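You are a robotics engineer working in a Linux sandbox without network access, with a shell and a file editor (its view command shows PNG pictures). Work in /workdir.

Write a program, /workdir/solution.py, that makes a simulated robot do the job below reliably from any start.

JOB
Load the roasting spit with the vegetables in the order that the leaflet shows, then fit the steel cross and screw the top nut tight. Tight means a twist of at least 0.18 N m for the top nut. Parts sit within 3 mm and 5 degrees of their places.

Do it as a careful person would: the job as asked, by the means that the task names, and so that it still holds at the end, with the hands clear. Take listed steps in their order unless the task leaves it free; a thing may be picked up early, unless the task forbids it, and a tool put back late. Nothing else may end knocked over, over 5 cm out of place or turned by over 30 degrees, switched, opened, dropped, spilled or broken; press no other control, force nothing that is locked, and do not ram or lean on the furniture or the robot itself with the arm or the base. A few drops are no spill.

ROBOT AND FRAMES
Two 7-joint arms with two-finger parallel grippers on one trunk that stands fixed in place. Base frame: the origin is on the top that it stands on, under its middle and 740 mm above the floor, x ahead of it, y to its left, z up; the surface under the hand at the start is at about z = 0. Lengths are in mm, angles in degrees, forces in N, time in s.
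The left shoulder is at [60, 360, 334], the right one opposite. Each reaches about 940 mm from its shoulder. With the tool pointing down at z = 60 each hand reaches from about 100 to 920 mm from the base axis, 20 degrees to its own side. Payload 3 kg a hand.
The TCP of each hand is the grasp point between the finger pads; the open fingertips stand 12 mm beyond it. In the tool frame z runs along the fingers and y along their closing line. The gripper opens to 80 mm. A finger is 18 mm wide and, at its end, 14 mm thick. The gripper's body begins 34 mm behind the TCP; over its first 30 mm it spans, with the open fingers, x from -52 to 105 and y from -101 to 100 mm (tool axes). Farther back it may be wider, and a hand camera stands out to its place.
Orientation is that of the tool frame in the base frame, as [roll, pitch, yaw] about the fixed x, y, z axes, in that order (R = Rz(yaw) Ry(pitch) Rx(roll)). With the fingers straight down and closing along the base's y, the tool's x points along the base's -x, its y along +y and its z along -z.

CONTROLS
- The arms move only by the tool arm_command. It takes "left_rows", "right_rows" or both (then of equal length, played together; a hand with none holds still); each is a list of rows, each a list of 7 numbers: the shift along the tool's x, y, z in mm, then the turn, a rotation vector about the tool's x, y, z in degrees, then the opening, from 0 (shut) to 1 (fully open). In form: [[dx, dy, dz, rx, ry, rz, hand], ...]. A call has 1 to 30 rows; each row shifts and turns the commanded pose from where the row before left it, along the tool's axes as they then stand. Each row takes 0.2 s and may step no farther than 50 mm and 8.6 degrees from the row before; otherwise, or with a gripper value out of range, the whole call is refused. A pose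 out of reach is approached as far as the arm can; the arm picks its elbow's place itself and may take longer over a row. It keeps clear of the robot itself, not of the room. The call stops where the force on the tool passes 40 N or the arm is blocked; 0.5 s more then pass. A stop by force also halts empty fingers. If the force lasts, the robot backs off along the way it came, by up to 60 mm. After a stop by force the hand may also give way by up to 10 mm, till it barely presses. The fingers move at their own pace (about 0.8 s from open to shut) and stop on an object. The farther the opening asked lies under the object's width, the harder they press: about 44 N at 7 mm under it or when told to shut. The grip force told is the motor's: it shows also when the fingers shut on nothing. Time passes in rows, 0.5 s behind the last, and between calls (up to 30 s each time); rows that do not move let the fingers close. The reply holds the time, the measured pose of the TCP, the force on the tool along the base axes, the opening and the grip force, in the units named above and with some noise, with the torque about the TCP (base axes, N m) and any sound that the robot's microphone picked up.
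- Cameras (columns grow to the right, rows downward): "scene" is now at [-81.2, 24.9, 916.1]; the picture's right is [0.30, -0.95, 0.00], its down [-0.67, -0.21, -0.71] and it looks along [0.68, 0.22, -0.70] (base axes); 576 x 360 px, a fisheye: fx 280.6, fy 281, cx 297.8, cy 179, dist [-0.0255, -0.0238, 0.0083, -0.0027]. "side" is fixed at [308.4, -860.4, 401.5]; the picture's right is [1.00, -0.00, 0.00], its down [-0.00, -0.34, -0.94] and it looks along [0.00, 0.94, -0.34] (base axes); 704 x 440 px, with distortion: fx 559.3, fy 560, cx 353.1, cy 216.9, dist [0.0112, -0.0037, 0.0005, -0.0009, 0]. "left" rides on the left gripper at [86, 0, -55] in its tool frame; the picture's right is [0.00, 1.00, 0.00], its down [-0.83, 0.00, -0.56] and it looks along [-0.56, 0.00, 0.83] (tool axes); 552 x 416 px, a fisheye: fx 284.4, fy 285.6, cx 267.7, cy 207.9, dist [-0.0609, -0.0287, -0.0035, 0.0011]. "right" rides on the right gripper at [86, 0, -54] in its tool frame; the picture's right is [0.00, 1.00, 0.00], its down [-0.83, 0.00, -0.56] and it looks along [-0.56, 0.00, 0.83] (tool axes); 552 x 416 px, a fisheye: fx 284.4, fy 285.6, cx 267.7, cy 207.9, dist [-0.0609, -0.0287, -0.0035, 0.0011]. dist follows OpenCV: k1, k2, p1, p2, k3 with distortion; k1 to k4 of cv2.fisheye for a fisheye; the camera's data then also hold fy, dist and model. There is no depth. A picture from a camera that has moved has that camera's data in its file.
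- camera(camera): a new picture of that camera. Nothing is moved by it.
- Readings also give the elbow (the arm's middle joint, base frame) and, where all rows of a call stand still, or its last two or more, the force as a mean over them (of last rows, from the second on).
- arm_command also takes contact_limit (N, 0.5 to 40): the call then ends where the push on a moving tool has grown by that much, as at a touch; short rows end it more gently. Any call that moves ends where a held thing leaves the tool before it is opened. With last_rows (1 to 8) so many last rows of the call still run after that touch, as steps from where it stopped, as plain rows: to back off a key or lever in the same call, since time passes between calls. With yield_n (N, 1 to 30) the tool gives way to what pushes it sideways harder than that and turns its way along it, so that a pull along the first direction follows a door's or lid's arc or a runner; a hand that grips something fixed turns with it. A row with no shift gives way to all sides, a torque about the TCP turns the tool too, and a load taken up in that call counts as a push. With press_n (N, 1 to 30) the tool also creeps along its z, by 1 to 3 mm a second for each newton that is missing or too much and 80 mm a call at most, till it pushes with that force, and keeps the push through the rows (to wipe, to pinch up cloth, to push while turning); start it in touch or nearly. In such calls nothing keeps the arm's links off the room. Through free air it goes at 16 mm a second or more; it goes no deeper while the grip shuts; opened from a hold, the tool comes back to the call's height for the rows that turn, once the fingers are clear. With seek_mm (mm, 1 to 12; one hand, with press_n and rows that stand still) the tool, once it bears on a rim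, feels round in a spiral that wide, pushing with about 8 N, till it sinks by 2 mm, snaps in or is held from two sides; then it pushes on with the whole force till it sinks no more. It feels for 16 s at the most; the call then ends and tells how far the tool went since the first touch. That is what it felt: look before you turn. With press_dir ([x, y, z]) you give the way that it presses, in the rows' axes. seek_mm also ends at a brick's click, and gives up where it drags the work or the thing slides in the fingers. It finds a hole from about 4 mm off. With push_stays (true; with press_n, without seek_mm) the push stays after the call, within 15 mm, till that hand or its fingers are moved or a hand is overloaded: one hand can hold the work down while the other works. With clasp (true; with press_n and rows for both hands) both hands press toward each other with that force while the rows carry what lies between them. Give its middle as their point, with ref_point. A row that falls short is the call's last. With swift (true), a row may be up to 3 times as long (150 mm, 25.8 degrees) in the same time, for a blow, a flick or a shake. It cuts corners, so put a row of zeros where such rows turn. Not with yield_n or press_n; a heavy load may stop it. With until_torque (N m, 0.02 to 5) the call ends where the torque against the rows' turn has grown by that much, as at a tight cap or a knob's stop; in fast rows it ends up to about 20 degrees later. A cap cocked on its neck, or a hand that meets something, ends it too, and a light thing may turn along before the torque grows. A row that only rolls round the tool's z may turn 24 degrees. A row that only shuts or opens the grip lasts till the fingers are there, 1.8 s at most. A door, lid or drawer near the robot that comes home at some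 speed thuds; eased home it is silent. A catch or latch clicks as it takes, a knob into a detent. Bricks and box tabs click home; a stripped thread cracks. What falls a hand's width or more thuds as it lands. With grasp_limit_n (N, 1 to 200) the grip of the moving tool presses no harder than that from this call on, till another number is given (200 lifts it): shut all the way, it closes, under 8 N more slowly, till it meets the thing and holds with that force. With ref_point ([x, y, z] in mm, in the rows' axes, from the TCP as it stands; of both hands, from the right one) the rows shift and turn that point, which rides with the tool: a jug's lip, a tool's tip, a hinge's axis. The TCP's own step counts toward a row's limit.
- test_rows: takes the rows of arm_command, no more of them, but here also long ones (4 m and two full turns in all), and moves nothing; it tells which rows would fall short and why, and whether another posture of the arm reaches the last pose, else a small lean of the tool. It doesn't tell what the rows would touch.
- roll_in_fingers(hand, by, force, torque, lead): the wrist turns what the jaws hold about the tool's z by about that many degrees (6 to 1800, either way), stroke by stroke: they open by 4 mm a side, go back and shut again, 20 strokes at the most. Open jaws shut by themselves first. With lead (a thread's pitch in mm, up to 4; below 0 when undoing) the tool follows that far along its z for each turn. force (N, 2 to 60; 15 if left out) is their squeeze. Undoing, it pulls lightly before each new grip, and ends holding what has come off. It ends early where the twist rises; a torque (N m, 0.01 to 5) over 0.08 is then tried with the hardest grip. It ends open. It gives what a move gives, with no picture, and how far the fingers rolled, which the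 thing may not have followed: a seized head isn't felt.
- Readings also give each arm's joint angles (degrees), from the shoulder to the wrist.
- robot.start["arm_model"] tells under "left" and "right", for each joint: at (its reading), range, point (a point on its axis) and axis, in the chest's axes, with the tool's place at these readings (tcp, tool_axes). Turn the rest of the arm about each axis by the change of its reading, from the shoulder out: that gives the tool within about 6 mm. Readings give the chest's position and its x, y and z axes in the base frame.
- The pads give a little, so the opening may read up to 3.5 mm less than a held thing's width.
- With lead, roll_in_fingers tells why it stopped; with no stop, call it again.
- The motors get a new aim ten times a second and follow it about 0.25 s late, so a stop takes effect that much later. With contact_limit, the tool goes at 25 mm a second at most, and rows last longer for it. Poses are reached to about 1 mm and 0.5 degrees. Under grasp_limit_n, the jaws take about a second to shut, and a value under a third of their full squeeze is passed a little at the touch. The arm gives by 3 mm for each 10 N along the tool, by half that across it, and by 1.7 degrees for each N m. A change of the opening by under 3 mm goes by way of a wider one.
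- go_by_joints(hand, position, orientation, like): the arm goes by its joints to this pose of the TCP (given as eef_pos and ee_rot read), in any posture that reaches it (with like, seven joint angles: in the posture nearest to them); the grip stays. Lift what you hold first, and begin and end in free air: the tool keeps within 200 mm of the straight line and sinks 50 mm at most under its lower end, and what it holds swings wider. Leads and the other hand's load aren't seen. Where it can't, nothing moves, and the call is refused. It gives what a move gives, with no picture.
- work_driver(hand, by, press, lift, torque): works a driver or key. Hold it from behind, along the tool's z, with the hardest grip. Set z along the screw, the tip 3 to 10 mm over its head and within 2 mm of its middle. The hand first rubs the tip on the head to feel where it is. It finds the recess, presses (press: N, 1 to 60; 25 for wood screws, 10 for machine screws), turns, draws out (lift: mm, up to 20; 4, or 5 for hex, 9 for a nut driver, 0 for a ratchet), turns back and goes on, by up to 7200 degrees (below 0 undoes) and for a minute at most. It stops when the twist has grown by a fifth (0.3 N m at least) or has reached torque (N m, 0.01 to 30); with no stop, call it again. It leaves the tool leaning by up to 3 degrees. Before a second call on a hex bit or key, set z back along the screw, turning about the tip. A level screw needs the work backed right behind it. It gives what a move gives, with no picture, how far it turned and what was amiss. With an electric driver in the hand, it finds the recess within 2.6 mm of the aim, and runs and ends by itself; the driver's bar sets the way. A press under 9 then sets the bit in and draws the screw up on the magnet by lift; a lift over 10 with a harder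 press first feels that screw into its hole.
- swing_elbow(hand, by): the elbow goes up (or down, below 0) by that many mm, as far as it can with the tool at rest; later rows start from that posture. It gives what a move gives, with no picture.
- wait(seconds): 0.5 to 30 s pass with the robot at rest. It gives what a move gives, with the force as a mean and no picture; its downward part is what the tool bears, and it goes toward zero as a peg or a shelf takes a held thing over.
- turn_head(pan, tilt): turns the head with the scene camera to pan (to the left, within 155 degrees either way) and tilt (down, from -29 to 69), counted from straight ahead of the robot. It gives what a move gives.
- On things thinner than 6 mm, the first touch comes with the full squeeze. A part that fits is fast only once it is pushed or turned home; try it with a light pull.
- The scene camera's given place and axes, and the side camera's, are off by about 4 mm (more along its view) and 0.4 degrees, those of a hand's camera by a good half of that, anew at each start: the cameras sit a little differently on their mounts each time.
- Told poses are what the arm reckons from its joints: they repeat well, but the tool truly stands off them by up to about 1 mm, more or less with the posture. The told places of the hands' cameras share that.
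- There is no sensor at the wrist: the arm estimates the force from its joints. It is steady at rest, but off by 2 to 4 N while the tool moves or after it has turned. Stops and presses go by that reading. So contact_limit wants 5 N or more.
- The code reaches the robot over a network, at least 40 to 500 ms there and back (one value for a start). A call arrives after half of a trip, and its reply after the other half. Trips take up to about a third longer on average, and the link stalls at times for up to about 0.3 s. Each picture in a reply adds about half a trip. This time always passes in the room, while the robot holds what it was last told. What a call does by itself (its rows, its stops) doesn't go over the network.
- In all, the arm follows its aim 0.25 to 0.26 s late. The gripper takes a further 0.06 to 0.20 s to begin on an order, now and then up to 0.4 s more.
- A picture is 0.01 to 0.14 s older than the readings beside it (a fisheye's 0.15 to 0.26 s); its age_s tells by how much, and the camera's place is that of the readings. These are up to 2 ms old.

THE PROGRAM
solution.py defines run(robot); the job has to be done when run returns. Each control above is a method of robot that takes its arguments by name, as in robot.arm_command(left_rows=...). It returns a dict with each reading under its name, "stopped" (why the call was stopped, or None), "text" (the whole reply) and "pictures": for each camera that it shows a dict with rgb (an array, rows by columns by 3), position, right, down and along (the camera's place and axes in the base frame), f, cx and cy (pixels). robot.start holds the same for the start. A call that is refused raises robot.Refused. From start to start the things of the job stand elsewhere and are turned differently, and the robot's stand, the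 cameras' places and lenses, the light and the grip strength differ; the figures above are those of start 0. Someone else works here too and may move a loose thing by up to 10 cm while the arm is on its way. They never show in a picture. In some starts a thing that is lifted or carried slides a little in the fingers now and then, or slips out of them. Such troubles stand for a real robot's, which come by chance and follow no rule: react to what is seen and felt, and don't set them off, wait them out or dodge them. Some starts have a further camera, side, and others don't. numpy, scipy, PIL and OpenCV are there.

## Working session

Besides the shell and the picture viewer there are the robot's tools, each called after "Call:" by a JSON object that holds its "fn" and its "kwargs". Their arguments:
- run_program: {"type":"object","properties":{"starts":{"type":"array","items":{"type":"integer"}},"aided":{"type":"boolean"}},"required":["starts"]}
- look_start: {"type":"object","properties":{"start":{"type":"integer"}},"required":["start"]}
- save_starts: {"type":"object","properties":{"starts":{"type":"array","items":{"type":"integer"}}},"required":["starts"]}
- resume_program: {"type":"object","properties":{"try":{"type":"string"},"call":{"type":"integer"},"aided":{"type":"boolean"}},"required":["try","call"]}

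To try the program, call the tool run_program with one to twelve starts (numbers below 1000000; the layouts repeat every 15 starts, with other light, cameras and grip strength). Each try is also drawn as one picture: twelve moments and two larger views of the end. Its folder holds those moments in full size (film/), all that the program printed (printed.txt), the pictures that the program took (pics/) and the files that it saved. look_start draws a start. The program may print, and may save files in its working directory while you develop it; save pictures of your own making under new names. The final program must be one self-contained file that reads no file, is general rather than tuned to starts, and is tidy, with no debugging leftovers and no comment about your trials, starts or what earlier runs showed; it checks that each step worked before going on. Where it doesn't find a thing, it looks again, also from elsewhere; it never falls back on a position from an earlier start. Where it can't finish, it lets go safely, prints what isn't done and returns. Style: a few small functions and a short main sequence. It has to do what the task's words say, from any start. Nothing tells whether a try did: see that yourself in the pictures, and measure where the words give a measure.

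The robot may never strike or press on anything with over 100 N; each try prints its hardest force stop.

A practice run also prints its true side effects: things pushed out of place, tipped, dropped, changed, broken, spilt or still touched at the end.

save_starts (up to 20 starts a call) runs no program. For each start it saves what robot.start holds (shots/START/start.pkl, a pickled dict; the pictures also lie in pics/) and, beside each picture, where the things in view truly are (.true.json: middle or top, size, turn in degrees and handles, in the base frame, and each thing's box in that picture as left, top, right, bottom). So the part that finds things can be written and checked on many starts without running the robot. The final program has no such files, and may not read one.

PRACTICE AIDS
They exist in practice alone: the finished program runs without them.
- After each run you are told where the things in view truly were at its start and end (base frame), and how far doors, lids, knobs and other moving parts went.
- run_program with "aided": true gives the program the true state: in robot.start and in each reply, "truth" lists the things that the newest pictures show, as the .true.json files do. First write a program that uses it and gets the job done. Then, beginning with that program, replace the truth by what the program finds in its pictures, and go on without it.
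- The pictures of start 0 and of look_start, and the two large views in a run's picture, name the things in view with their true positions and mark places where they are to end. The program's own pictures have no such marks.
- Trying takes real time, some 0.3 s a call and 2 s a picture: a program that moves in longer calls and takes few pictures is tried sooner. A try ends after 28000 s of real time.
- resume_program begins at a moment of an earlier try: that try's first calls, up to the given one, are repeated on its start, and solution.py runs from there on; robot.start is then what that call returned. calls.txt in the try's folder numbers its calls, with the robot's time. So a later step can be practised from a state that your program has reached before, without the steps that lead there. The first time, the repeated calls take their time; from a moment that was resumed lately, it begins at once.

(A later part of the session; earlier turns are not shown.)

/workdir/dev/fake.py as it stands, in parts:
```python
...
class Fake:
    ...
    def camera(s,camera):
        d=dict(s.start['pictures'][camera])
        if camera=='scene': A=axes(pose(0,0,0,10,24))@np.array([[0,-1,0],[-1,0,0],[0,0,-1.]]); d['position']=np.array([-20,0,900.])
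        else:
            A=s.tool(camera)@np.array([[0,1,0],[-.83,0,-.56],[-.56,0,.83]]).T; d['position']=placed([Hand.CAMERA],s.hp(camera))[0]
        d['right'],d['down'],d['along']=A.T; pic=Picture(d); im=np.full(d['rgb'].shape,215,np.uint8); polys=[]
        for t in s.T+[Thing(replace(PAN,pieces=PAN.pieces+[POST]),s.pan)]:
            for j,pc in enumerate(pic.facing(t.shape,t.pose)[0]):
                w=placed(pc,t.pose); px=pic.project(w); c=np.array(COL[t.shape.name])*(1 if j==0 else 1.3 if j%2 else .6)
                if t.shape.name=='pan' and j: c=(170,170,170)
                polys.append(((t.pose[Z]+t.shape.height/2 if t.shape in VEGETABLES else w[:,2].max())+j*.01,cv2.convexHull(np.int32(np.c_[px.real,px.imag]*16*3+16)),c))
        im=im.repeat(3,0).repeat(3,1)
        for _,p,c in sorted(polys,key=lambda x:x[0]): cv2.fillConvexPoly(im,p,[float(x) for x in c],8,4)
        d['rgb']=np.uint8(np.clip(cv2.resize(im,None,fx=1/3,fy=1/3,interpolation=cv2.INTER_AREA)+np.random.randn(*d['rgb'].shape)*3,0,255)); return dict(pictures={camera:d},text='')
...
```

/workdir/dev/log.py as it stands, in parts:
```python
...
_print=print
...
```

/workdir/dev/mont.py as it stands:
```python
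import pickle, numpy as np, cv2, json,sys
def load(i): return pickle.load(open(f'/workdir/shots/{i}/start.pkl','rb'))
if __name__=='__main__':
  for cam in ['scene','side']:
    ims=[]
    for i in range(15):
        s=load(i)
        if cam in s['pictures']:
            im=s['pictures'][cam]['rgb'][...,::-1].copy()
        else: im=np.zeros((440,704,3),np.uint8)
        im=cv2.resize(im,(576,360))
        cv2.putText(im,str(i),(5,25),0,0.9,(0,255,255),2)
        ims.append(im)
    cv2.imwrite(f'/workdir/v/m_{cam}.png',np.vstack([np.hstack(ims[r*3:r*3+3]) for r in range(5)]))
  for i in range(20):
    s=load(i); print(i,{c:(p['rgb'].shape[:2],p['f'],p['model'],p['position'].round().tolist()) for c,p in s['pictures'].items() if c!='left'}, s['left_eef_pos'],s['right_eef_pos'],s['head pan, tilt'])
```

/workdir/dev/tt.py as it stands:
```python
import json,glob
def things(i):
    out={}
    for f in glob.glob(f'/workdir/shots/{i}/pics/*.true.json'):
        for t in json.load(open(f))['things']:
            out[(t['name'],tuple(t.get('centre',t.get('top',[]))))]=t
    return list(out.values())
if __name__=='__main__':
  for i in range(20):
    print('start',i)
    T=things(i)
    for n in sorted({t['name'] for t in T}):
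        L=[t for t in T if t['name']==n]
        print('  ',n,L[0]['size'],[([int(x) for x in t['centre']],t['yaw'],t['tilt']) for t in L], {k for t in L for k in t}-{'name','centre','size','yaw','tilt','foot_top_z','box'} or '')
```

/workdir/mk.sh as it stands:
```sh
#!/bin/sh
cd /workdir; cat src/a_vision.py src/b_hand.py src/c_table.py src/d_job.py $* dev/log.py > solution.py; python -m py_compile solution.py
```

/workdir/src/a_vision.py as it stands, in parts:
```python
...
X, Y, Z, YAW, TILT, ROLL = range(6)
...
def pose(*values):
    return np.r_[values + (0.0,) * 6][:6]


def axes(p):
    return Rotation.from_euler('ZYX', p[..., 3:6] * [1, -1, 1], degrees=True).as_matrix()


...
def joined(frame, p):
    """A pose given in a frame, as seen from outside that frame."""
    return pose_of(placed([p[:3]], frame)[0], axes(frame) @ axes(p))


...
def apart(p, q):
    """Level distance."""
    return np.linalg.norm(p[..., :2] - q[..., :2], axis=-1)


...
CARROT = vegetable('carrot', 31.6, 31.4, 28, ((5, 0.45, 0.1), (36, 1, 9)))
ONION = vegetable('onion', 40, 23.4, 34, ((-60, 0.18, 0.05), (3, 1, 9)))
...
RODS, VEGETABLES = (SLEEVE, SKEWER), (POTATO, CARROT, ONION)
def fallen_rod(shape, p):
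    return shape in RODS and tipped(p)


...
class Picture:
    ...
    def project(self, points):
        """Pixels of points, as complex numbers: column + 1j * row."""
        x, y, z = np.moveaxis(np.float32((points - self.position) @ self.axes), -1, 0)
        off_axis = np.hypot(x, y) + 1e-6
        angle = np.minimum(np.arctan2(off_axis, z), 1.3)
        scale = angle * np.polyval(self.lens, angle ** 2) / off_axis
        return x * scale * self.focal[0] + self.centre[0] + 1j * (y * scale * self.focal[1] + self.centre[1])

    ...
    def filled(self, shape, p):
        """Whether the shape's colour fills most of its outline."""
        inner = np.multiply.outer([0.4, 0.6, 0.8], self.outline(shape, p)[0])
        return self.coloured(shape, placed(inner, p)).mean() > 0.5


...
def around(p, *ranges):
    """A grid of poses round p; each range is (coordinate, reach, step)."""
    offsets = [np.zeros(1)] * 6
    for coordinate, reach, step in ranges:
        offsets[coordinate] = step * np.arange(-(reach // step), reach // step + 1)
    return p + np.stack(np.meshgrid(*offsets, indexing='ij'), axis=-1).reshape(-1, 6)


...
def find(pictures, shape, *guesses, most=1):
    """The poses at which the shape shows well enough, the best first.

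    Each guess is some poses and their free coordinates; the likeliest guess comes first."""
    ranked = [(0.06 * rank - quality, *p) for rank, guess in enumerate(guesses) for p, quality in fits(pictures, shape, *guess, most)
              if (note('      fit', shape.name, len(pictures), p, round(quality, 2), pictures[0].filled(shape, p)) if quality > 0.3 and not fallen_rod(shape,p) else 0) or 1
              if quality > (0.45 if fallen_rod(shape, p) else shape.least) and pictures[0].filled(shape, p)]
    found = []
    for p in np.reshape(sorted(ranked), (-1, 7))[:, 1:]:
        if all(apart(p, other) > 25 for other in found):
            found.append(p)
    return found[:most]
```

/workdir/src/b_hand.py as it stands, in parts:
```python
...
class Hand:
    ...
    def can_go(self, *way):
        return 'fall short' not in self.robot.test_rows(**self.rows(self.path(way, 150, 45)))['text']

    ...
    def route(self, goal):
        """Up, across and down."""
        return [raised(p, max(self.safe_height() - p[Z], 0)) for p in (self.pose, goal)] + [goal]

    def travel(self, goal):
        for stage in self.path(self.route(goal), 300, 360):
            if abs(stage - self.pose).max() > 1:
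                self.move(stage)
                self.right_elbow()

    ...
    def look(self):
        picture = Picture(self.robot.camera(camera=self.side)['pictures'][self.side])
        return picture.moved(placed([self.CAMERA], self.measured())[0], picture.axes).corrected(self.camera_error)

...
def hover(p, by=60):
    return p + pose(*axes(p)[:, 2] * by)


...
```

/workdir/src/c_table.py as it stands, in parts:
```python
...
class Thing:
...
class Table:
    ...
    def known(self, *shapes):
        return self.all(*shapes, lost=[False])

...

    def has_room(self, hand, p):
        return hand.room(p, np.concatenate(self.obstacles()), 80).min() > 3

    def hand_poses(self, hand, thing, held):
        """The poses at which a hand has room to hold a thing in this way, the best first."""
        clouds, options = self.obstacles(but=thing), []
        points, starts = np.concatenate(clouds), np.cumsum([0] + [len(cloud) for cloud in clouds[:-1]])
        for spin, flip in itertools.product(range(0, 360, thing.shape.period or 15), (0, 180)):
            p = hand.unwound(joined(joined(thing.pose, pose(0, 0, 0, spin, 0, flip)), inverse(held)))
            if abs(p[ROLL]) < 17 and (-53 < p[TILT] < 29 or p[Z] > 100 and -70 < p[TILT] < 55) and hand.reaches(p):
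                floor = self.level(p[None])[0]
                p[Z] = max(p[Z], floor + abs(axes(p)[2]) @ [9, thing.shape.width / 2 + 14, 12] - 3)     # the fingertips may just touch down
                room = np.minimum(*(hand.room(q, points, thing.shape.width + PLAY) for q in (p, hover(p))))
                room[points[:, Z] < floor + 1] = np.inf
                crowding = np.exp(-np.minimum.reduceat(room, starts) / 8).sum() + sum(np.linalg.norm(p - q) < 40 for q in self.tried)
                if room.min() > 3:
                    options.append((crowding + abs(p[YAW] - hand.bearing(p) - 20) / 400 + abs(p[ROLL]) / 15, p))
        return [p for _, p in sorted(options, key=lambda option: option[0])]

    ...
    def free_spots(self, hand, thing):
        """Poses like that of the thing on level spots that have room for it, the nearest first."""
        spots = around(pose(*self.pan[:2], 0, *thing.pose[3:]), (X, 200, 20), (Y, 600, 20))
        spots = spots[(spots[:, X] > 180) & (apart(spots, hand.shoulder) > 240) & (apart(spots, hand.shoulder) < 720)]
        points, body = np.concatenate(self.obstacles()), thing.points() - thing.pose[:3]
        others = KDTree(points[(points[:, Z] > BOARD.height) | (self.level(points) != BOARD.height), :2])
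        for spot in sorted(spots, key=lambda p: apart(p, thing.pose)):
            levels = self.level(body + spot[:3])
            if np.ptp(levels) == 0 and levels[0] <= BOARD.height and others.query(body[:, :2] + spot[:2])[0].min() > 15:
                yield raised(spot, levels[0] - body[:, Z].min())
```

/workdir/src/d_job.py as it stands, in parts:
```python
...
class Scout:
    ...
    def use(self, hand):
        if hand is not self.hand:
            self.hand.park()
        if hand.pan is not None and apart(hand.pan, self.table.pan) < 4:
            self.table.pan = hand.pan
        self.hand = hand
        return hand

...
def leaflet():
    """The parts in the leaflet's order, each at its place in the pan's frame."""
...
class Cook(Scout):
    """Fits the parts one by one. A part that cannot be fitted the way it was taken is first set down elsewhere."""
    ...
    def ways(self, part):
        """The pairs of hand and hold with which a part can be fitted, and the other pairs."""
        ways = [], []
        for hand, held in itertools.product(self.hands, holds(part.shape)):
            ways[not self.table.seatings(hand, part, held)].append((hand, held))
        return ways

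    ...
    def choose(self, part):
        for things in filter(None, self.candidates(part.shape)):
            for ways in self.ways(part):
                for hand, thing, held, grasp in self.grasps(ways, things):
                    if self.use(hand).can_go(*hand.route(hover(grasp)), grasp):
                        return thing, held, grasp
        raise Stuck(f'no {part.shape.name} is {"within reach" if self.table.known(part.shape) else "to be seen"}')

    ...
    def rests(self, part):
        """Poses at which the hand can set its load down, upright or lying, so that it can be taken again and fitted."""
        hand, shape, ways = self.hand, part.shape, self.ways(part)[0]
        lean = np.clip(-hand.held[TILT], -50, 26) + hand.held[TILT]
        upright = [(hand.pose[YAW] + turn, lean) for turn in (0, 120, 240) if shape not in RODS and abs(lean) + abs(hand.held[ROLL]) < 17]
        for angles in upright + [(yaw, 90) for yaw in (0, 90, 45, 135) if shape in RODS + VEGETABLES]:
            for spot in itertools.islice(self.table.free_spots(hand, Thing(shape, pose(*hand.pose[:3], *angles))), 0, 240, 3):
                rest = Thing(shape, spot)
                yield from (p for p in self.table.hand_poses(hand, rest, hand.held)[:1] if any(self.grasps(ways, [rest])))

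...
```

```bash
cd /workdir; sleep 60; cat /tmp/f1.txt; grep -v '^   #' /tmp/fk/log1.txt | grep -n 'PICK\|PRINT\|inspected\|pinpoint\|SET' | head -80 | cut -c1-200
```

```text
41:PICK sleeve right [ 387.8 -398.3  101.5   83.     0.     0.1] [ 387.9 -398.3  162.    53.    -0.     0.1] [  0.    0.  -60.5   0.    0.    0. ]
44:pinpoint [ 388.1 -398.4  101.5   83.     0.    -0. ] False
49:PICK skewer right [ 408.1 -232.1   81.    83.    -0.6   -0.9] [ 407.2 -231.3  141.    53.    -0.    -1.1] [  0.   0. -60.   0.   0.   0.]
54:pinpoint [ 408.4 -232.5   81.    83.    -0.9   -1. ] False
59:PICK skewer right [ 403.2 -271.8   81.    83.    -0.8   -1. ] [ 402.3 -270.8  141.    53.    -0.2   -1.3] [  0.   0. -60.   0.   0.   0.]
64:pinpoint [ 403.6 -272.2   81.    83.    -0.9   -1. ] False
69:PICK skewer right [ 399.3 -311.5   81.    83.    -0.7   -1.7] [ 397.6 -310.6  140.9   53.     0.3   -1.8] [  0.   0. -60.   0.   0.   0.]
78:pinpoint [ 398.7 -311.9   81.    82.9   -0.9   -1. ] False
83:PICK skewer right [ 393.7 -350.3   81.    82.9    0.1   -0.7] [ 392.9 -350.3  141.    22.9    0.7   -0.2] [  0.   0. -60.   0.   0.   0.]
86:pinpoint [ 393.9 -351.7   81.    82.9   -0.9   -1.1] False
91:PICK onion right [311.  168.1  25.   -0.3   0.    0. ] [311.  168.1  30.  104.7   0.    0. ] [ 0.  0. -5.  0.  0.  0.]
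98:pinpoint [311.  168.   24.9  -0.6   0.    0. ] False
100:PRINT onion: it slipped out of the fingers
116:PICK onion right [335.  239.9  25.   -0.5   0.    0. ] [335.  239.9  30.  104.5   0.    0. ] [ 0.  0. -5.  0.  0.  0.]
129:pinpoint [335.  240.   24.9  -0.6   0.    0. ] False
136:PICK potato right [177.2 231.9  27.   -0.3   0.    0. ] [177.2 231.9  32.  104.7   0.    0. ] [ 0.  0. -5.  0.  0.  0.]
145:pinpoint [177.  232.   26.9  -0.5   0.    0. ] False
147:PRINT potato: it slipped out of the fingers
170:PICK potato right [202.  303.9  27.   -0.1   0.    0. ] [202.  303.9  32.  134.9   0.    0. ] [ 0.  0. -5.  0.  0.  0.]
182:pinpoint [202.1 304.   26.9  -0.4   0.    0. ] False
188:PICK onion left [395.9 378.8  25.   -0.3   0.    0. ] [395.9 378.8  30.   29.7   0.    0. ] [ 0.  0. -5.  0.  0.  0.]
197:pinpoint [396.  379.   24.9  -0.5   0.    0. ] False
203:PICK potato right [238.1 372.   27.   -0.3   0.    0. ] [238.1 372.   32.  209.7   0.    0. ] [ 0.  0. -5.  0.  0.  0.]
213:pinpoint [238.  372.   26.8  -0.4   0.    0. ] False
219:PICK carrot right [244.  200.3  22.   -0.3   0.    0. ] [244.  200.3  27.  119.7   0.    0. ] [ 0.  0. -5.  0.  0.  0.]
229:pinpoint [244.  200.   21.9  -0.7   0.    0. ] False
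231:PRINT carrot: it slipped out of the fingers
246:PICK carrot right [269.  272.   22.   -0.4   0.    0. ] [269.  272.   27.   59.6   0.    0. ] [ 0.  0. -5.  0.  0.  0.]
261:pinpoint [269.  272.   21.9  -0.4   0.    0. ] False
267:PICK carrot right [305.1 338.8  22.   -0.4   0.    0. ] [305.1 338.8  27.  104.6   0.    0. ] [ 0.  0. -5.  0.  0.  0.]
278:pinpoint [305.  338.9  22.   -0.8   0.    0. ] False
284:PICK carrot left [327.3 406.5  22.   -0.3   0.    0. ] [328.3 406.3  26.9 -15.3 -12.    0. ] [-0.  0. -5.  0. 12.  0.]
293:pinpoint [327.3 406.7  21.9  -0.4   0.    0. ] False
301:inspected [265.5 187.   23.6 218.2   0.   90.2] False 3
302:PICK carrot left [265.5 187.   23.6 218.2   0.   90.2] [267.7 186.   27.9 121.1  24.8  16.6] [-0.  0. -5.  0. 64.  0.]
304:pinpoint [265.5 187.   23.6 218.2   0.   90.2] True
305:PRINT carrot: things are not where they were seen before
321:inspected [265.5 187.   23.6 218.2   0.   90.2] False 3
322:PICK carrot left [265.5 187.   23.6 218.2   0.   90.2] [267.7 186.   28.  121.1  24.9  16.6] [-0.  0. -5.  0. 64.  0.]
324:pinpoint [265.5 187.   23.6 218.2   0.   90.2] True
325:PRINT carrot: things are not where they were seen before
337:inspected [265.5 187.   23.6 218.2   0.   90.3] False 3
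338:PICK carrot left [265.5 187.   23.6 218.2   0.   90.3] [267.7 186.   28.  121.1  24.8  16.6] [-0.  0. -5.  0. 64.  0.]
340:pinpoint [265.5 187.   23.6 218.2   0.   90.3] True
341:PRINT carrot: things are not where they were seen before
352:PICK carrot right [265.3 187.1  22.    0.5   0.    0. ] [265.3 187.1  27.  150.5   0.    0. ] [ 0.  0. -5.  0.  0.  0.]
357:PRINT carrot: things are not where they were seen before
370:inspected [265.3 187.   23.7  38.3   0.   89.9] False 4
371:PICK carrot right [265.3 187.   23.7  38.3   0.   89.9] [267.5 186.   28.  121.1  25.   16.6] [-0.  0. -5.  0. 64.  0.]
373:pinpoint [265.3 187.   23.7  38.3   0.   89.9] True
374:PRINT carrot: things are not where they were seen before
388:inspected [265.3 187.   23.7 218.3   0.   90.1] False 4
389:PICK carrot right [265.3 187.   23.7 218.3   0.   90.1] [267.6 186.   28.  121.1  25.   16.6] [-0.  0. -5.  0. 64.  0.]
391:pinpoint [265.3 187.   23.7 218.3   0.   90.1] True
392:PRINT carrot: things are not where they were seen before
405:inspected [265.3 187.   23.7  38.3   0.   89.9] False 4
406:PICK carrot right [265.3 187.   23.7  38.3   0.   89.9] [267.5 186.   28.  121.1  25.   16.6] [-0.  0. -5.  0. 64.  0.]
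408:pinpoint [265.3 187.   23.7  38.3   0.   89.9] True
409:PRINT carrot: things are not where they were seen before
422:PICK carrot right [265.2 186.9  22.    0.4   0.    0. ] [265.2 186.9  27.   90.4   0.    0. ] [ 0.  0. -5.  0.  0.  0.]
428:PRINT carrot: things are not where they were seen before
442:PICK carrot right [265.3 186.7  22.    0.2   0.    0. ] [265.3 186.7  27.  -14.8   0.    0. ] [ 0.  0. -5.  0.  0.  0.]
448:PRINT carrot: things are not where they were seen before
461:inspected [265.3 187.   23.7  38.3   0.   89.9] False 4
462:PICK carrot right [265.3 187.   23.7  38.3   0.   89.9] [267.5 186.   28.  121.1  25.   16.6] [-0.  0. -5.  0. 64.  0.]
464:pinpoint [265.3 187.   23.7  38.3   0.   89.9] True
465:PRINT carrot: things are not where they were seen before
480:inspected [265.3 187.   23.7  38.3   0.   89.9] False 4
481:PICK carrot right [265.3 187.   23.7  38.3   0.   89.9] [267.5 186.   28.  121.1  25.   16.6] [-0.  0. -5.  0. 64.  0.]
483:pinpoint [265.3 187.   23.7  38.3   0.   89.9] True
484:PRINT carrot: things are not where they were seen before
497:inspected [265.3 187.   23.7 218.3   0.   90.1] False 4
498:PICK carrot right [265.3 187.   23.7 218.3   0.   90.1] [267.6 186.   28.  121.1  25.   16.6] [-0.  0. -5.  0. 64.  0.]
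500:pinpoint [265.3 187.   23.7 218.3   0.   90.1] True
501:PRINT carrot: things are not where they were seen before
515:inspected [265.3 187.   23.7  38.3   0.   89.9] False 4
516:PICK carrot right [265.3 187.   23.7  38.3   0.   89.9] [267.5 186.   28.  121.1  25.   16.6] [-0.  0. -5.  0. 64.  0.]
518:pinpoint [265.3 187.   23.7  38.3   0.   89.9] True
519:PRINT carrot: things are not where they were seen before
533:inspected [265.3 187.   23.7  38.3   0.   89.9] False 4
```

```bash
cd /workdir; cat /tmp/f1.txt; grep -v '^   #' /tmp/fk/log1.txt | sed -n 295,306p | cut -c1-200; ps aux | grep fake | head
```

```text
INSERT carrot left [ 223.5  -59.8  133.  -129.   -12.     0. ] [ 0.2  0.  -5.   0.  12.   0. ]
held carrot [ 0.2  0.  -5.   0.  12.   0. ] [ 1.  0. -1.  0.  0.  0.] 0.9732671160833356 False
pan check [-0.1  0.1  0.   0.   0.   0. ] 0.8487420028468737
seated carrot [-0.1  0.   0.  -0.9  0.   0. ] 0.790477850365576 True
      fit carrot 3 [266.4 187.4  23.7  38.4   0.    0. ] 0.31 True
      fit carrot 3 [265.5 187.   23.6 218.2   0.   90.2] 0.78 True
inspected [265.5 187.   23.6 218.2   0.   90.2] False 3
PICK carrot left [265.5 187.   23.6 218.2   0.   90.2] [267.7 186.   27.9 121.1  24.8  16.6] [-0.  0. -5.  0. 64.  0.]
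      fit carrot 4 [265.5 187.   23.7 398.3   0.   89.7] 0.62 False
pinpoint [265.5 187.   23.6 218.2   0.   90.2] True
PRINT carrot: things are not where they were seen before
      fit potato 1 [203.1 233.4  27.   -0.4   0.    0. ] 0.44 True
agent     5170  0.0  0.0   7696  3248 ?        S    04:29   0:00 timeout 550 python dev/fake.py 0 7
agent     5220  0.0  0.0   4320  2636 ?        S    04:35   0:00 grep fake
```

```bash
cd /workdir; sleep 100; cat /tmp/f1.txt; ls -la /tmp/fk/log*.txt /tmp/fk/5173/; grep  'PICK\|PRINT\|SET\|INSERT' -B1 /tmp/fk/5173/log.txt | tail -40 | cut -c1-170
```

```text
-rw-r--r-- 1 agent agent  72782 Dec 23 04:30 /tmp/fk/log0.txt
-rw-r--r-- 1 agent agent 163430 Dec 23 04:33 /tmp/fk/log1.txt
-rw-r--r-- 1 agent agent  57447 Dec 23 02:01 /tmp/fk/log11.txt
-rw-r--r-- 1 agent agent  61986 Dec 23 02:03 /tmp/fk/log13.txt
-rw-r--r-- 1 agent agent  62837 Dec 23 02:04 /tmp/fk/log14.txt
-rw-r--r-- 1 agent agent  61918 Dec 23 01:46 /tmp/fk/log2.txt
-rw-r--r-- 1 agent agent  65238 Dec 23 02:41 /tmp/fk/log3.txt
-rw-r--r-- 1 agent agent  59892 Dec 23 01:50 /tmp/fk/log4.txt
-rw-r--r-- 1 agent agent  14713 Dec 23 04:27 /tmp/fk/log5.txt
-rw-r--r-- 1 agent agent  72718 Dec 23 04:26 /tmp/fk/log6.txt
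-rw-r--r-- 1 agent agent  83412 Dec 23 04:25 /tmp/fk/log7.txt
-rw-r--r-- 1 agent agent 120790 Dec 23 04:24 /tmp/fk/log8.txt
-rw-r--r-- 1 agent agent  78249 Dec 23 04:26 /tmp/fk/log9.txt

/tmp/fk/5173/:
total 356
drwxr-xr-x  2 agent agent   4096 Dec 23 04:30 .
drwxr-xr-x 14 agent agent   4096 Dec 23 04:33 ..
-rw-r--r--  1 agent agent 262591 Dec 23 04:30 log.pkl
-rw-r--r--  1 agent agent  87082 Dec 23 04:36 log.txt
SET DOWN None
--
   #510 test_rows left 
PICK onion left [343.  568.   25.  119.5  -0.    0. ] [343.  568.   30.  -30.5  -0.   -0. ] [ 0.  0. -5.  0.  0.  0.]
--
   #520 608s/162 arm_ l  [342.93, 568.05, 224.96] [180.0, 0.0, 149.38] F [0.0, 0.0, 0.0] Mz 0.0 w 39 0.1 q [-25, -31, 2, 152, 1, 58, -24] 
SET DOWN None
--
   #526 test_rows left 
PICK onion left [342.9 568.   25.1 -30.6   0.    0. ] [342.9 568.   30.1 164.4  -0.   -0. ] [ 0.  0. -5.  0.  0.  0.]
--
   #536 632s/193 arm_ l  [342.97, 568.03, 225.01] [180.0, 0.0, -15.52] F [0.0, 0.0, 0.0] Mz 0.0 w 39 0.1 q [-25, -31, 2, 152, 1, 58, -24] 
SET DOWN None
--
   #542 test_rows left 
PICK onion left [343.1 568.   25.  164.5   0.    0. ] [343.1 568.   30.   74.5  -0.   -0. ] [ 0.  0. -5.  0.  0.  0.]
--
   #552 653s/222 arm_ l  [343.04, 568.0, 224.96] [-180.0, 0.0, -105.7] F [0.0, 0.0, 0.0] Mz 0.0 w 39 0.1 q [-25, -31, 2, 152, 1, 58, -24] 
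SET DOWN None
--
   #558 test_rows left 
PICK onion left [343.  567.9  25.   74.3   0.   -0. ] [343.  567.9  30.  119.3  -0.   -0. ] [ 0.  0. -5.  0.  0.  0.]
--
   #568 673s/254 arm_ l  [343.08, 567.96, 224.98] [180.0, 0.0, -60.61] F [0.0, 0.0, 0.0] Mz 0.0 w 39 0.1 q [-25, -31, 2, 152, 1, 58, -24] 
SET DOWN None
--
   #574 test_rows left 
PICK onion left [343.1 568.   25.  119.4   0.    0. ] [343.1 568.   30.   29.4  -0.    0. ] [ 0.  0. -5.  0.  0.  0.]
--
   #584 695s/284 arm_ l  [343.02, 567.97, 224.98] [-180.0, 0.0, -150.47] F [0.0, 0.0, 0.0] Mz 0.0 w 39 0.1 q [-25, -31, 2, 152, 1, 58, -24] 
SET DOWN None
--
   #590 test_rows left 
PICK onion left [343.  568.   25.   29.5  -0.   -0. ] [343.  568.   30.  -30.5   0.   -0. ] [ 0.  0. -5.  0.  0.  0.]
--
   #600 714s/323 arm_ l  [342.99, 568.0, 224.97] [180.0, 0.0, 149.62] F [0.0, 0.0, 0.0] Mz 0.0 w 39 0.1 q [-25, -31, 2, 152, 1, 58, -24] 
SET DOWN None
--
   #606 test_rows left 
PICK onion left [343.  568.   25.1 -30.4   0.    0. ] [343.  568.   30.1 164.6  -0.   -0. ] [ 0.  0. -5.  0.  0.  0.]
```

```bash
cd /workdir; pkill -f fake.py; cat > dev/t16.py <<'E'
import sys; sys.argv=sys.argv[:1]
exec(open('/workdir/dev/fake.py').read().split("if __name__")[0])
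f=Fake(7); c=Cook(f); T=c.table; T.pan=f.pan.copy(); T.pan[YAW]=(T.pan[YAW]+45)%90-45; T.loose=f.T
parts=leaflet(); T.fitted=parts[:5]; T.loose=[t for t in T.loose if t.shape not in RODS]
_print(T.pan)
on=max(T.known(ONION),key=lambda t:t.pose[Y]); h=c.hands[0]; h.load=on; h.held=pose(0,0,-5); h.pose=pose(*on.pose[:2],225,30); on.pose=joined(h.pose,h.held); on.lost=True
for part in parts[5:]:
    if part.shape is ONION:
        t=time.time(); w=c.ways(part)[0]; _print(part.pose,[(a.side,round(b[TILT])) for a,b in w],time.time()-t)
t=time.time(); sp=list(T.free_spots(h,Thing(ONION,pose(*h.pose[:3])))); _print(len(sp),time.time()-t); _print(np.array(sp)[:,:3][:240:3].round().astype(int).tolist())
E
OMP_NUM_THREADS=1 python dev/t16.py; grep 'SET DOWN' /tmp/fk/log7.txt /tmp/fk/5173/log.txt | head -5
```

```text
[318. 265.   0.  -2.   0.   0.]
[41.  41.  55.2  0.   0.   0. ] [('left', 64), ('left', 54), ('left', 46), ('left', 40), ('left', 32), ('left', 24), ('left', 12), ('left', -30), ('left', -40), ('right', 24), ('right', 12), ('right', 0), ('right', -20)] 1.4040887355804443
[-41.  -41.   55.2   0.    0.    0. ] [('left', 64), ('left', 54), ('left', 46), ('left', 40), ('left', 32), ('left', 24), ('left', -30), ('left', -40), ('right', 54), ('right', 46), ('right', 40), ('right', 32), ('right', 24), ('right', 12), ('right', 0), ('right', -20), ('right', -30), ('right', -40)] 1.4569041728973389
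[-41.   41.  121.2   0.    0.    0. ] [('left', 64), ('right', 24), ('right', 12), ('right', 0)] 1.2248516082763672
[ 41.  -41.  121.2   0.    0.    0. ] [('left', 64), ('left', 54), ('left', 46), ('left', 40), ('left', 32), ('left', 24), ('left', 12), ('left', 0), ('left', -20), ('left', -30), ('left', -40), ('right', 64), ('right', 54), ('right', 46), ('right', 40), ('right', 32), ('right', 24), ('right', 12), ('right', 0), ('right', -20), ('right', -30), ('right', -40)] 1.5260462760925293
428 0.4717857837677002
[[298, 705, 25], [278, 785, 17], [258, 785, 17], [378, 745, 17], [278, 805, 17], [218, 765, 17], [338, 805, 17], [398, 685, 17], [378, 785, 17], [198, 765, 17], [218, 805, 17], [398, 645, 17], [398, 785, 17], [418, 665, 17], [398, 805, 17], [438, 705, 17], [438, 745, 17], [438, 765, 17], [438, 785, 17], [418, 605, 17], [438, 625, 17], [458, 765, 17], [458, 785, 17], [478, 725, 17], [478, 745, 17], [478, 765, 17], [458, 605, 17], [478, 625, 17], [478, 805, 17], [458, 585, 17], [478, 605, 17], [458, 565, 17], [498, 805, 17], [478, 585, 17], [518, 665, 17], [518, 645, 17], [478, 565, 17], [498, 585, 17], [478, 545, 17], [518, 585, 17], [458, 505, 17], [478, 505, 17], [498, 505, 17], [458, 465, 17], [518, 505, 17], [478, 465, 17], [418, 425, 17], [518, 485, 17], [438, 425, 17], [458, 425, 17], [498, 445, 17], [478, 425, 17], [458, 405, 17], [438, 385, 17], [458, 385, 17], [478, 385, 17], [458, 365, 17], [438, 345, 17], [498, 365, 17], [438, 325, 17], [478, 325, 17], [458, 305, 17], [498, 305, 17], [478, 285, 17], [518, 285, 17], [458, 245, 17], [498, 245, 17], [478, 225, 17], [458, 205, 17], [498, 205, 17], [218, 165, 17], [418, 165, 17], [238, 145, 17], [218, 145, 17], [498, 165, 17], [258, 125, 17], [358, 125, 17], [518, 145, 17], [518, 125, 17], [518, 105, 17]]
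/tmp/fk/log7.txt:SET DOWN [458.1 305.1  24.   44.5   0.    0. ]
/tmp/fk/log7.txt:SET DOWN [458.2 325.1  19.   44.4   0.    0. ]
/tmp/fk/log7.txt:SET DOWN [478.  305.   22.  -30.5  -0.    0. ]
/tmp/fk/5173/log.txt:SET DOWN [498.1 345.   24.   44.5   0.    0. ]
/tmp/fk/5173/log.txt:SET DOWN [518.  304.9  24.   29.3  -0.    0. ]
```

```bash
cd /workdir; python - <<'E'
import re
p='src/c_table.py'; s=open(p).read()
s=s.replace('''that have room for it, the nearest first."""
        spots = around(pose(*self.pan[:2], 0, *thing.pose[3:]), (X, 200, 20), (Y, 600, 20))''','''that have room for it, the nearest to the pan first."""
        spots = around(pose(*self.pan[:2], 0, *thing.pose[3:]), (X, 200, 28), (Y, 450, 28))''')
s=s.replace("sorted(spots, key=lambda p: apart(p, thing.pose))","spots[np.argsort(apart(spots, self.pan))]")
open(p,'w').write(s)
p='src/d_job.py'; s=open(p).read()
s=s.replace("pose(*hand.pose[:3], *angles))), 0, 240, 3)","pose(0, 0, 0, *angles))), 90)")
open(p,'w').write(s)
p='dev/fake.py'; s=open(p).read()
s=s.replace("                if t.shape.name=='pan' and j:","                if ((w-pic.position)@pic.axes[:,2]).min()<5: continue\n                if t.shape.name=='pan' and j:")
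open(p,'w').write(s)
E
./mk.sh; export OMP_NUM_THREADS=1; (timeout 550 python -u dev/fake.py 7 8 > /tmp/f1.txt 2>&1 &) ; SLIP=6,8,12 timeout 550 python -u dev/fake.py 1 2>&1 | uniq -c | tail -30; sleep 60; cat /tmp/f1.txt | tail -20
```

```text
      1    drop onion [294.7 149.   28.   97.1   0.   52. ]
      1 onion: it slipped out of the fingers
      1    drop potato [201.9 234.6  28.  292.8   0.   90. ]
      1 potato: it slipped out of the fingers
      1    drop carrot [265.3 187.   23.8 218.4   0.   90. ]
      1 carrot: it slipped out of the fingers
     30 carrot: things are not where they were seen before
      1 Stopped: the carrot could not be fitted. Not fitted: carrot, potato, onion, potato, onion, cross, nut
      1 layout 1 clock 1297 lifts 15 cpu 281
Done: the spit is loaded and its nut is tight.
layout 7 clock 679 lifts 22 cpu 101
Done: the spit is loaded and its nut is tight.
layout 8 clock 680 lifts 22 cpu 87
```

```bash
cd /workdir; n=$(grep -n 'inspected' /tmp/fk/log1.txt | head -1 | cut -d: -f1); sed -n "$((n-3)),$((n+14))p" /tmp/fk/log1.txt | cut -c1-190
cat > dev/t17.py <<'E'
import sys; sys.argv=sys.argv[:1]
exec(open('/workdir/dev/fake.py').read().split("if __name__")[0])
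f=Fake(1); c=Cook(f); t=min([t for t in f.T if t.shape is CARROT],key=lambda t:t.pose[Y]); t.pose=pose(265.3,187,23.8,218.4,0,90)
h=c.hands[0]; h.travel(hover(pose(267.7,186,28,121.1,24.8,16.6))); p=h.look(); _print(p.position,p.project(t.pose[:3]),p.filled(CARROT,t.pose))
cv2.imwrite('/workdir/v/a.png',np.uint8(np.clip(p.rgb*220,0,255))[...,::-1])
E
OMP_NUM_THREADS=1 python dev/t17.py
```

```text
   #411 camera {'camera': 'left'}
      fit carrot 3 [266.2 187.4  23.7  38.5   0.    0. ] 0.31 True
      fit carrot 3 [265.5 187.   23.6 218.2   0.   90.2] 0.78 True
inspected [265.5 187.   23.6 218.2   0.   90.2] False 3
   #412 test_rows left 
PICK carrot left [265.5 187.   23.6 218.2   0.   90.2] [267.7 186.   27.9 121.   24.9  16.6] [-0.  0. -5.  0. 64.  0.]
   #413 435s/80 arm_ l  [404.89, 171.35, 224.97] [179.99, -0.0, -100.07] F [0.0, 0.0, 0.0] Mz 0.0 w 49.6 0.1 q [-18, -21, -1, 145, 0, 56, -18] 
   #414 437s/80 arm_ l  [294.87, 174.1, 224.97] [163.4, 24.85, -58.96] F [0.0, 0.0, 0.0] Mz 0.0 w 49.6 0.1 q [-18, -21, -1, 145, 0, 56, -18] 
   #415 439s/80 arm_ l  [294.83, 174.06, 80.09] [163.4, 24.85, -58.96] F [0.0, 0.0, 0.0] Mz 0.0 w 49.6 0.1 q [-18, -21, -1, 145, 0, 56, -18] 
   #416 camera {'camera': 'left'}
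      fit carrot 4 [265.4 186.9  23.7 398.3   0.   89.8] 0.63 False
pinpoint [265.5 187.   23.6 218.2   0.   90.2] True
PRINT carrot: things are not where they were seen before
   #417 440s/83 arm_ l  [294.87, 174.1, 224.97] [163.4, 24.85, -58.96] F [0.0, 0.0, 0.0] Mz 0.0 w 49.6 0.1 q [-18, -21, -1, 145, 0, 56, -18] 
   #418 test_rows left 
   #419 442s/83 arm_ l  [265.57, -24.32, 335.03] [179.98, 19.99, -89.98] F [0.0, 0.0, 0.0] Mz 0.0 w 49.6 0.1 q [-18, -21, -1, 145, 0, 56, -18] 
   #420 camera {'camera': 'left'}
      fit potato 1 [203.  233.5  27.   -0.4   0.    0. ] 0.45 TrueTraceback (most recent call last):
  File "/workdir/dev/t17.py", line 4, in <module>
    h=c.hands[0]; h.travel(hover(pose(267.7,186,28,121.1,24.8,16.6))); p=h.look(); _print(p.position,p.project(t.pose[:3]),p.filled(CARROT,t.pose))
                                                                         ~~~~~~^^
  File "/workdir/solution.py", line 1055, in _logged_look
    p=_look(self); self.robot.log.append((self.robot.n,'look',self.side,dict(position=p.position,axes=p.axes,hand=self.measured(),error=self.camera_error,width=self.reading('gripper_width')))); return p
                   ^^^^^^^^^^^^^^
AttributeError: 'Fake' object has no attribute 'log'
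```

View /workdir/v/a.png

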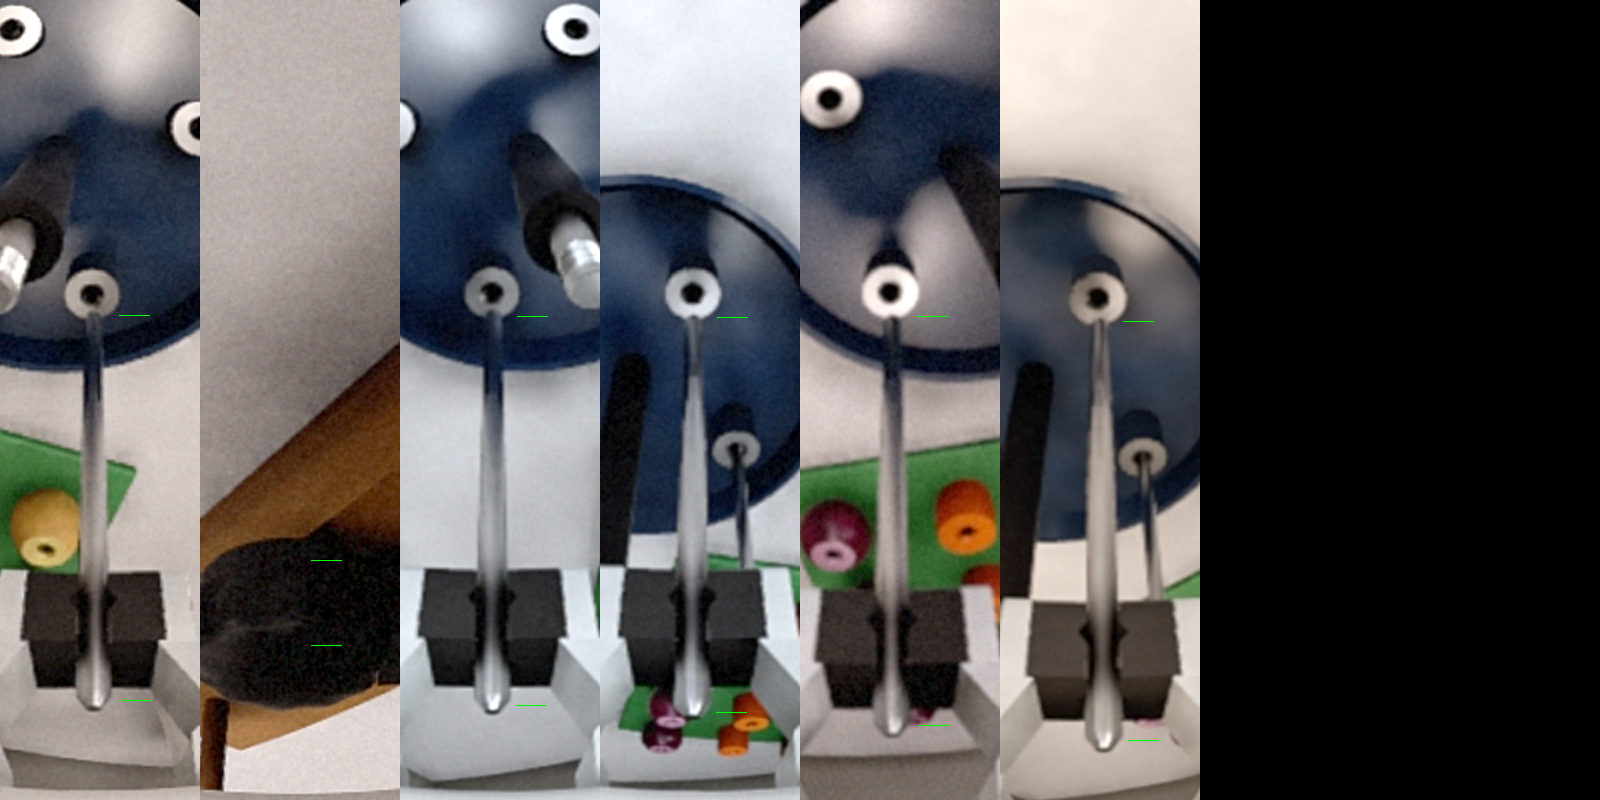

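```bash
cd /workdir; sed -i 's/c=Cook(f)/c=Cook(_Robot(f))/' dev/t17.py; OMP_NUM_THREADS=1 python dev/t17.py
```

```text
[360.1  96.8  92.1] (268.17573139686215+216.0333732087894j) True
```

View /workdir/v/a.png

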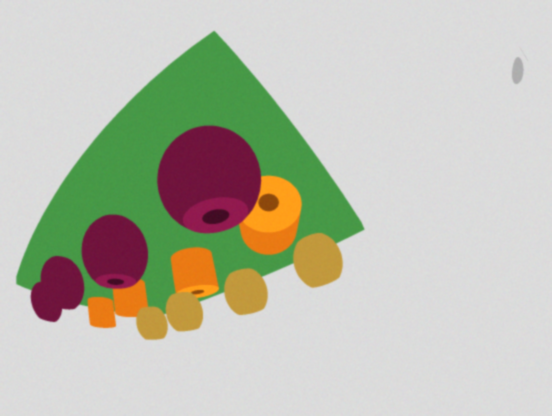

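```bash
cd /workdir; python - <<'E'
p='src/a_vision.py'; s=open(p).read()
s=s.replace("""              if quality > (0.45 if fallen_rod(shape, p) else shape.least) and pictures[0].filled(shape, p)]""","""              if quality > (0.45 if fallen_rod(shape, p) else shape.least)
              and np.mean([picture.filled(shape, p) for picture in pictures]) > 0.5]""")
open(p,'w').write(s)
p='src/c_table.py'; s=open(p).read()
s=s.replace("""    def has_room(self, hand, p):""","""    def tries(self, p):
        return sum(np.linalg.norm(p - q) < 40 for q in self.tried)

    def has_room(self, hand, p):""")
s=s.replace("+ sum(np.linalg.norm(p - q) < 40 for q in self.tried)\n                if","+ self.tries(p)\n                if")
open(p,'w').write(s)
p='src/d_job.py'; s=open(p).read()
s=s.replace("if self.use(hand).can_go(*hand.route(hover(grasp)), grasp):","if self.table.tries(grasp) < 3 and self.use(hand).can_go(*hand.route(hover(grasp)), grasp):")
open(p,'w').write(s)
E
./mk.sh; export OMP_NUM_THREADS=1; (SLIP=6,8,12 timeout 550 python -u dev/fake.py 0 > /tmp/f1.txt 2>&1 &) ; SLIP=6,8,12 timeout 550 python -u dev/fake.py 1 2>&1 | uniq -c | tail -30; sleep 30; cat /tmp/f1.txt | uniq -c| tail -20
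```

```text
      1    drop onion [294.7 149.   28.   97.1   0.   52. ]
      1 onion: it slipped out of the fingers
      1    drop potato [201.9 234.6  28.  292.8   0.   90. ]
      1 potato: it slipped out of the fingers
      1    drop carrot [265.3 187.   23.8 218.4   0.   90. ]
      1 carrot: it slipped out of the fingers
      1 Done: the spit is loaded and its nut is tight.
      1 layout 1 clock 729 lifts 23 cpu 96
      1    drop onion [312.7 149.   28.   97.1   0.   52. ]
      1 onion: it slipped out of the fingers
      1    drop potato [214.9 222.6  28.  292.8   0.   90. ]
      1 potato: it slipped out of the fingers
      1    drop carrot [280.3 181.   23.8 218.4   0.   90. ]
      1 carrot: it slipped out of the fingers
      1 Done: the spit is loaded and its nut is tight.
      1 layout 0 clock 773 lifts 24 cpu 113
```

Call:
{"fn": "run_program", "kwargs": {"starts": [28,20,22], "aided": true}}

```text
start 28: the program ran to its end; ended at 109 s after 60 calls; force stops 0; side effects: none; picture: runs/013_start28/film.png
truly, at the start (base frame, mm): spit pan middle [264.0, -7.0, 88.0], turned -89.0 degrees; post sleeve middle [404.0, -377.0, 101.0], turned -104.0 degrees; skewer middle [444.0, -216.0, 81.0], turned -104.0 degrees; new potato middle [238.0, 170.0, 27.0], turned -97.0 degrees; carrot chunk middle [311.0, 158.0, 22.0], turned -97.0 degrees; red onion middle [384.0, 146.0, 25.0], turned -97.0 degrees; skewer middle [435.0, -255.0, 81.0], turned -104.0 degrees; red onion middle [388.0, 222.0, 25.0], turned -17.0 degrees; carrot chunk middle [315.0, 234.0, 22.0], turned -17.0 degrees; new potato middle [242.0, 246.0, 27.0], turned -17.0 degrees; skewer middle [426.0, -294.0, 81.0], turned -104.0 degrees; new potato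 middle [257.0, 321.0, 27.0], turned 63.0 degrees; carrot chunk middle [330.0, 309.0, 22.0], turned 63.0 degrees; red onion middle [403.0, 296.0, 25.0], turned 63.0 degrees; skewer middle [416.0, -333.0, 81.0], turned -104.0 degrees; red onion middle [407.0, 373.0, 25.0], turned 143.0 degrees
truly, at the end (base frame, mm): spit pan middle [264.0, -7.0, 88.0], turned -89.0 degrees; post sleeve middle [404.0, -377.0, 101.0], turned -104.0 degrees; skewer middle [444.0, -216.0, 81.0], turned -104.0 degrees; new potato middle [238.0, 170.0, 27.0], turned -97.0 degrees; carrot chunk middle [311.0, 158.0, 22.0], turned -97.0 degrees; red onion middle [384.0, 146.0, 25.0], turned -97.0 degrees; skewer middle [435.0, -255.0, 81.0], turned -104.0 degrees; red onion middle [388.0, 222.0, 25.0], turned -17.0 degrees; carrot chunk middle [315.0, 234.0, 22.0], turned -17.0 degrees; new potato middle [242.0, 246.0, 27.0], turned -17.0 degrees; skewer middle [426.0, -294.0, 81.0], turned -104.0 degrees; new potato middle [257.0, 321.0, 27.0], turned 63.0 degrees; carrot chunk middle [330.0, 309.0, 22.0], turned 63.0 degrees; red onion middle [403.0, 296.0, 25.0], turned 63.0 degrees; skewer middle [416.0, -333.0, 81.0], turned -104.0 degrees; red onion middle [407.0, 373.0, 25.0], turned 143.0 degrees
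Stopped: the pan cannot be measured. Not fitted: sleeve, skewer, skewer, skewer, skewer, onion, potato, onion, potato, carrot, carrot, carrot, carrot, potato, onion, potato, onion, cross, nut

start 20: the program ran to its end; ended at 941 s after 577 calls; force stops 0; side effects: none; picture: runs/013_start20/film.png
truly, at the start (base frame, mm): spit pan middle [349.0, -20.0, 88.0], turned -100.0 degrees; post sleeve middle [439.0, -380.0, 101.0], turned -87.0 degrees; skewer middle [432.0, -215.0, 81.0], turned -87.0 degrees; new potato middle [293.0, 169.0, 27.0], turned -90.0 degrees; carrot chunk middle [367.0, 167.0, 22.0], turned -90.0 degrees; red onion middle [441.0, 164.0, 25.0], turned -90.0 degrees; skewer middle [434.0, -255.0, 81.0], turned -87.0 degrees; red onion middle [434.0, 240.0, 25.0], turned -10.0 degrees; carrot chunk middle [360.0, 243.0, 22.0], turned -10.0 degrees; new potato middle [286.0, 245.0, 27.0], turned -10.0 degrees; skewer middle [436.0, -295.0, 81.0], turned -87.0 degrees; new potato middle [291.0, 321.0, 27.0], turned 70.0 degrees; carrot chunk middle [365.0, 319.0, 22.0], turned 70.0 degrees; red onion middle [439.0, 316.0, 25.0], turned 70.0 degrees; skewer middle [438.0, -334.0, 81.0], turned -87.0 degrees; red onion middle [433.0, 392.0, 25.0], turned 150.0 degrees
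truly, at the end (base frame, mm): spit pan middle [349.0, -20.0, 88.0], turned -100.0 degrees; post sleeve middle [349.0, -20.0, 79.0], turned -86.0 degrees; skewer middle [397.0, 13.0, 87.0], turned -101.0 degrees; new potato middle [317.0, 28.0, 56.0], turned -100.0 degrees; carrot chunk middle [398.0, 13.0, 85.0], turned -164.0 degrees; red onion middle [398.0, 13.0, 54.0], turned -25.0 degrees; skewer middle [316.0, 28.0, 87.0], turned -56.0 degrees; red onion middle [303.0, -53.0, 54.0], turned 68.0 degrees; carrot chunk middle [317.0, 28.0, 89.0], turned 24.0 degrees; new potato middle [383.0, -68.0, 56.0], turned 70.0 degrees; skewer middle [302.0, -53.0, 87.0], turned -101.0 degrees; new potato middle [397.0, 13.0, 118.0], turned 15.0 degrees; carrot chunk middle [302.0, -52.0, 85.0], turned -32.0 degrees; red onion middle [318.0, 27.0, 120.0], turned -45.0 degrees; skewer middle [382.0, -68.0, 87.0], turned -11.0 degrees; red onion middle [383.0, -69.0, 120.0], turned 64.0 degrees
Done: the spit is loaded and its nut is tight.

start 22: the program ran to its end; ended at 1229 s after 781 calls; force stops 0; side effects: none; picture: runs/013_start22/film.png
truly, at the start (base frame, mm): spit pan middle [318.0, 265.0, 88.0], turned -92.0 degrees; post sleeve middle [431.0, -64.0, 101.0], turned -88.0 degrees; skewer middle [426.0, 102.0, 81.0], turned -88.0 degrees; new potato middle [229.0, 459.0, 27.0], turned -72.0 degrees; carrot chunk middle [300.0, 478.0, 22.0], turned -72.0 degrees; red onion middle [371.0, 498.0, 25.0], turned -72.0 degrees; skewer middle [428.0, 62.0, 81.0], turned -88.0 degrees; red onion middle [343.0, 568.0, 25.0], turned 8.0 degrees; carrot chunk middle [271.0, 549.0, 22.0], turned 8.0 degrees; new potato middle [200.0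, 529.0, 27.0], turned 8.0 degrees; skewer middle [429.0, 22.0, 81.0], turned -88.0 degrees; new potato middle [183.0, 603.0, 27.0], turned 88.0 degrees; carrot chunk middle [254.0, 623.0, 22.0], turned 88.0 degrees; red onion middle [326.0, 642.0, 25.0], turned 88.0 degrees; skewer middle [431.0, -18.0, 81.0], turned -88.0 degrees; red onion middle [297.0, 713.0, 25.0], turned 168.0 degrees
truly, at the end (base frame, mm): spit pan middle [318.0, 265.0, 88.0], turned -92.0 degrees; post sleeve middle [318.0, 264.0, 79.0], turned -63.0 degrees; skewer middle [357.0, 222.0, 87.0], turned -77.0 degrees; new potato middle [276.0, 225.0, 118.0], turned 139.0 degrees; carrot chunk middle [356.0, 221.0, 89.0], turned -137.0 degrees; red onion middle [357.0, 221.0, 120.0], turned -163.0 degrees; skewer middle [275.0, 226.0, 87.0], turned -93.0 degrees; red onion middle [278.0, 309.0, 120.0], turned 64.0 degrees; carrot chunk middle [276.0, 225.0, 85.0], turned -147.0 degrees; new potato middle [359.0, 303.0, 118.0], turned -25.0 degrees; skewer middle [279.0, 308.0, 87.0], turned -48.0 degrees; new potato middle [356.0, 222.0, 56.0], turned -7.0 degrees; carrot chunk middle [278.0, 308.0, 89.0], turned 127.0 degrees; red onion middle [276.0, 225.0, 54.0], turned -69.0 degrees; skewer middle [360.0, 304.0, 87.0], turned -105.0 degrees; red onion middle [360.0, 304.0, 54.0], turned 134.0 degrees
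Done: the spit is loaded and its nut is tight.
```

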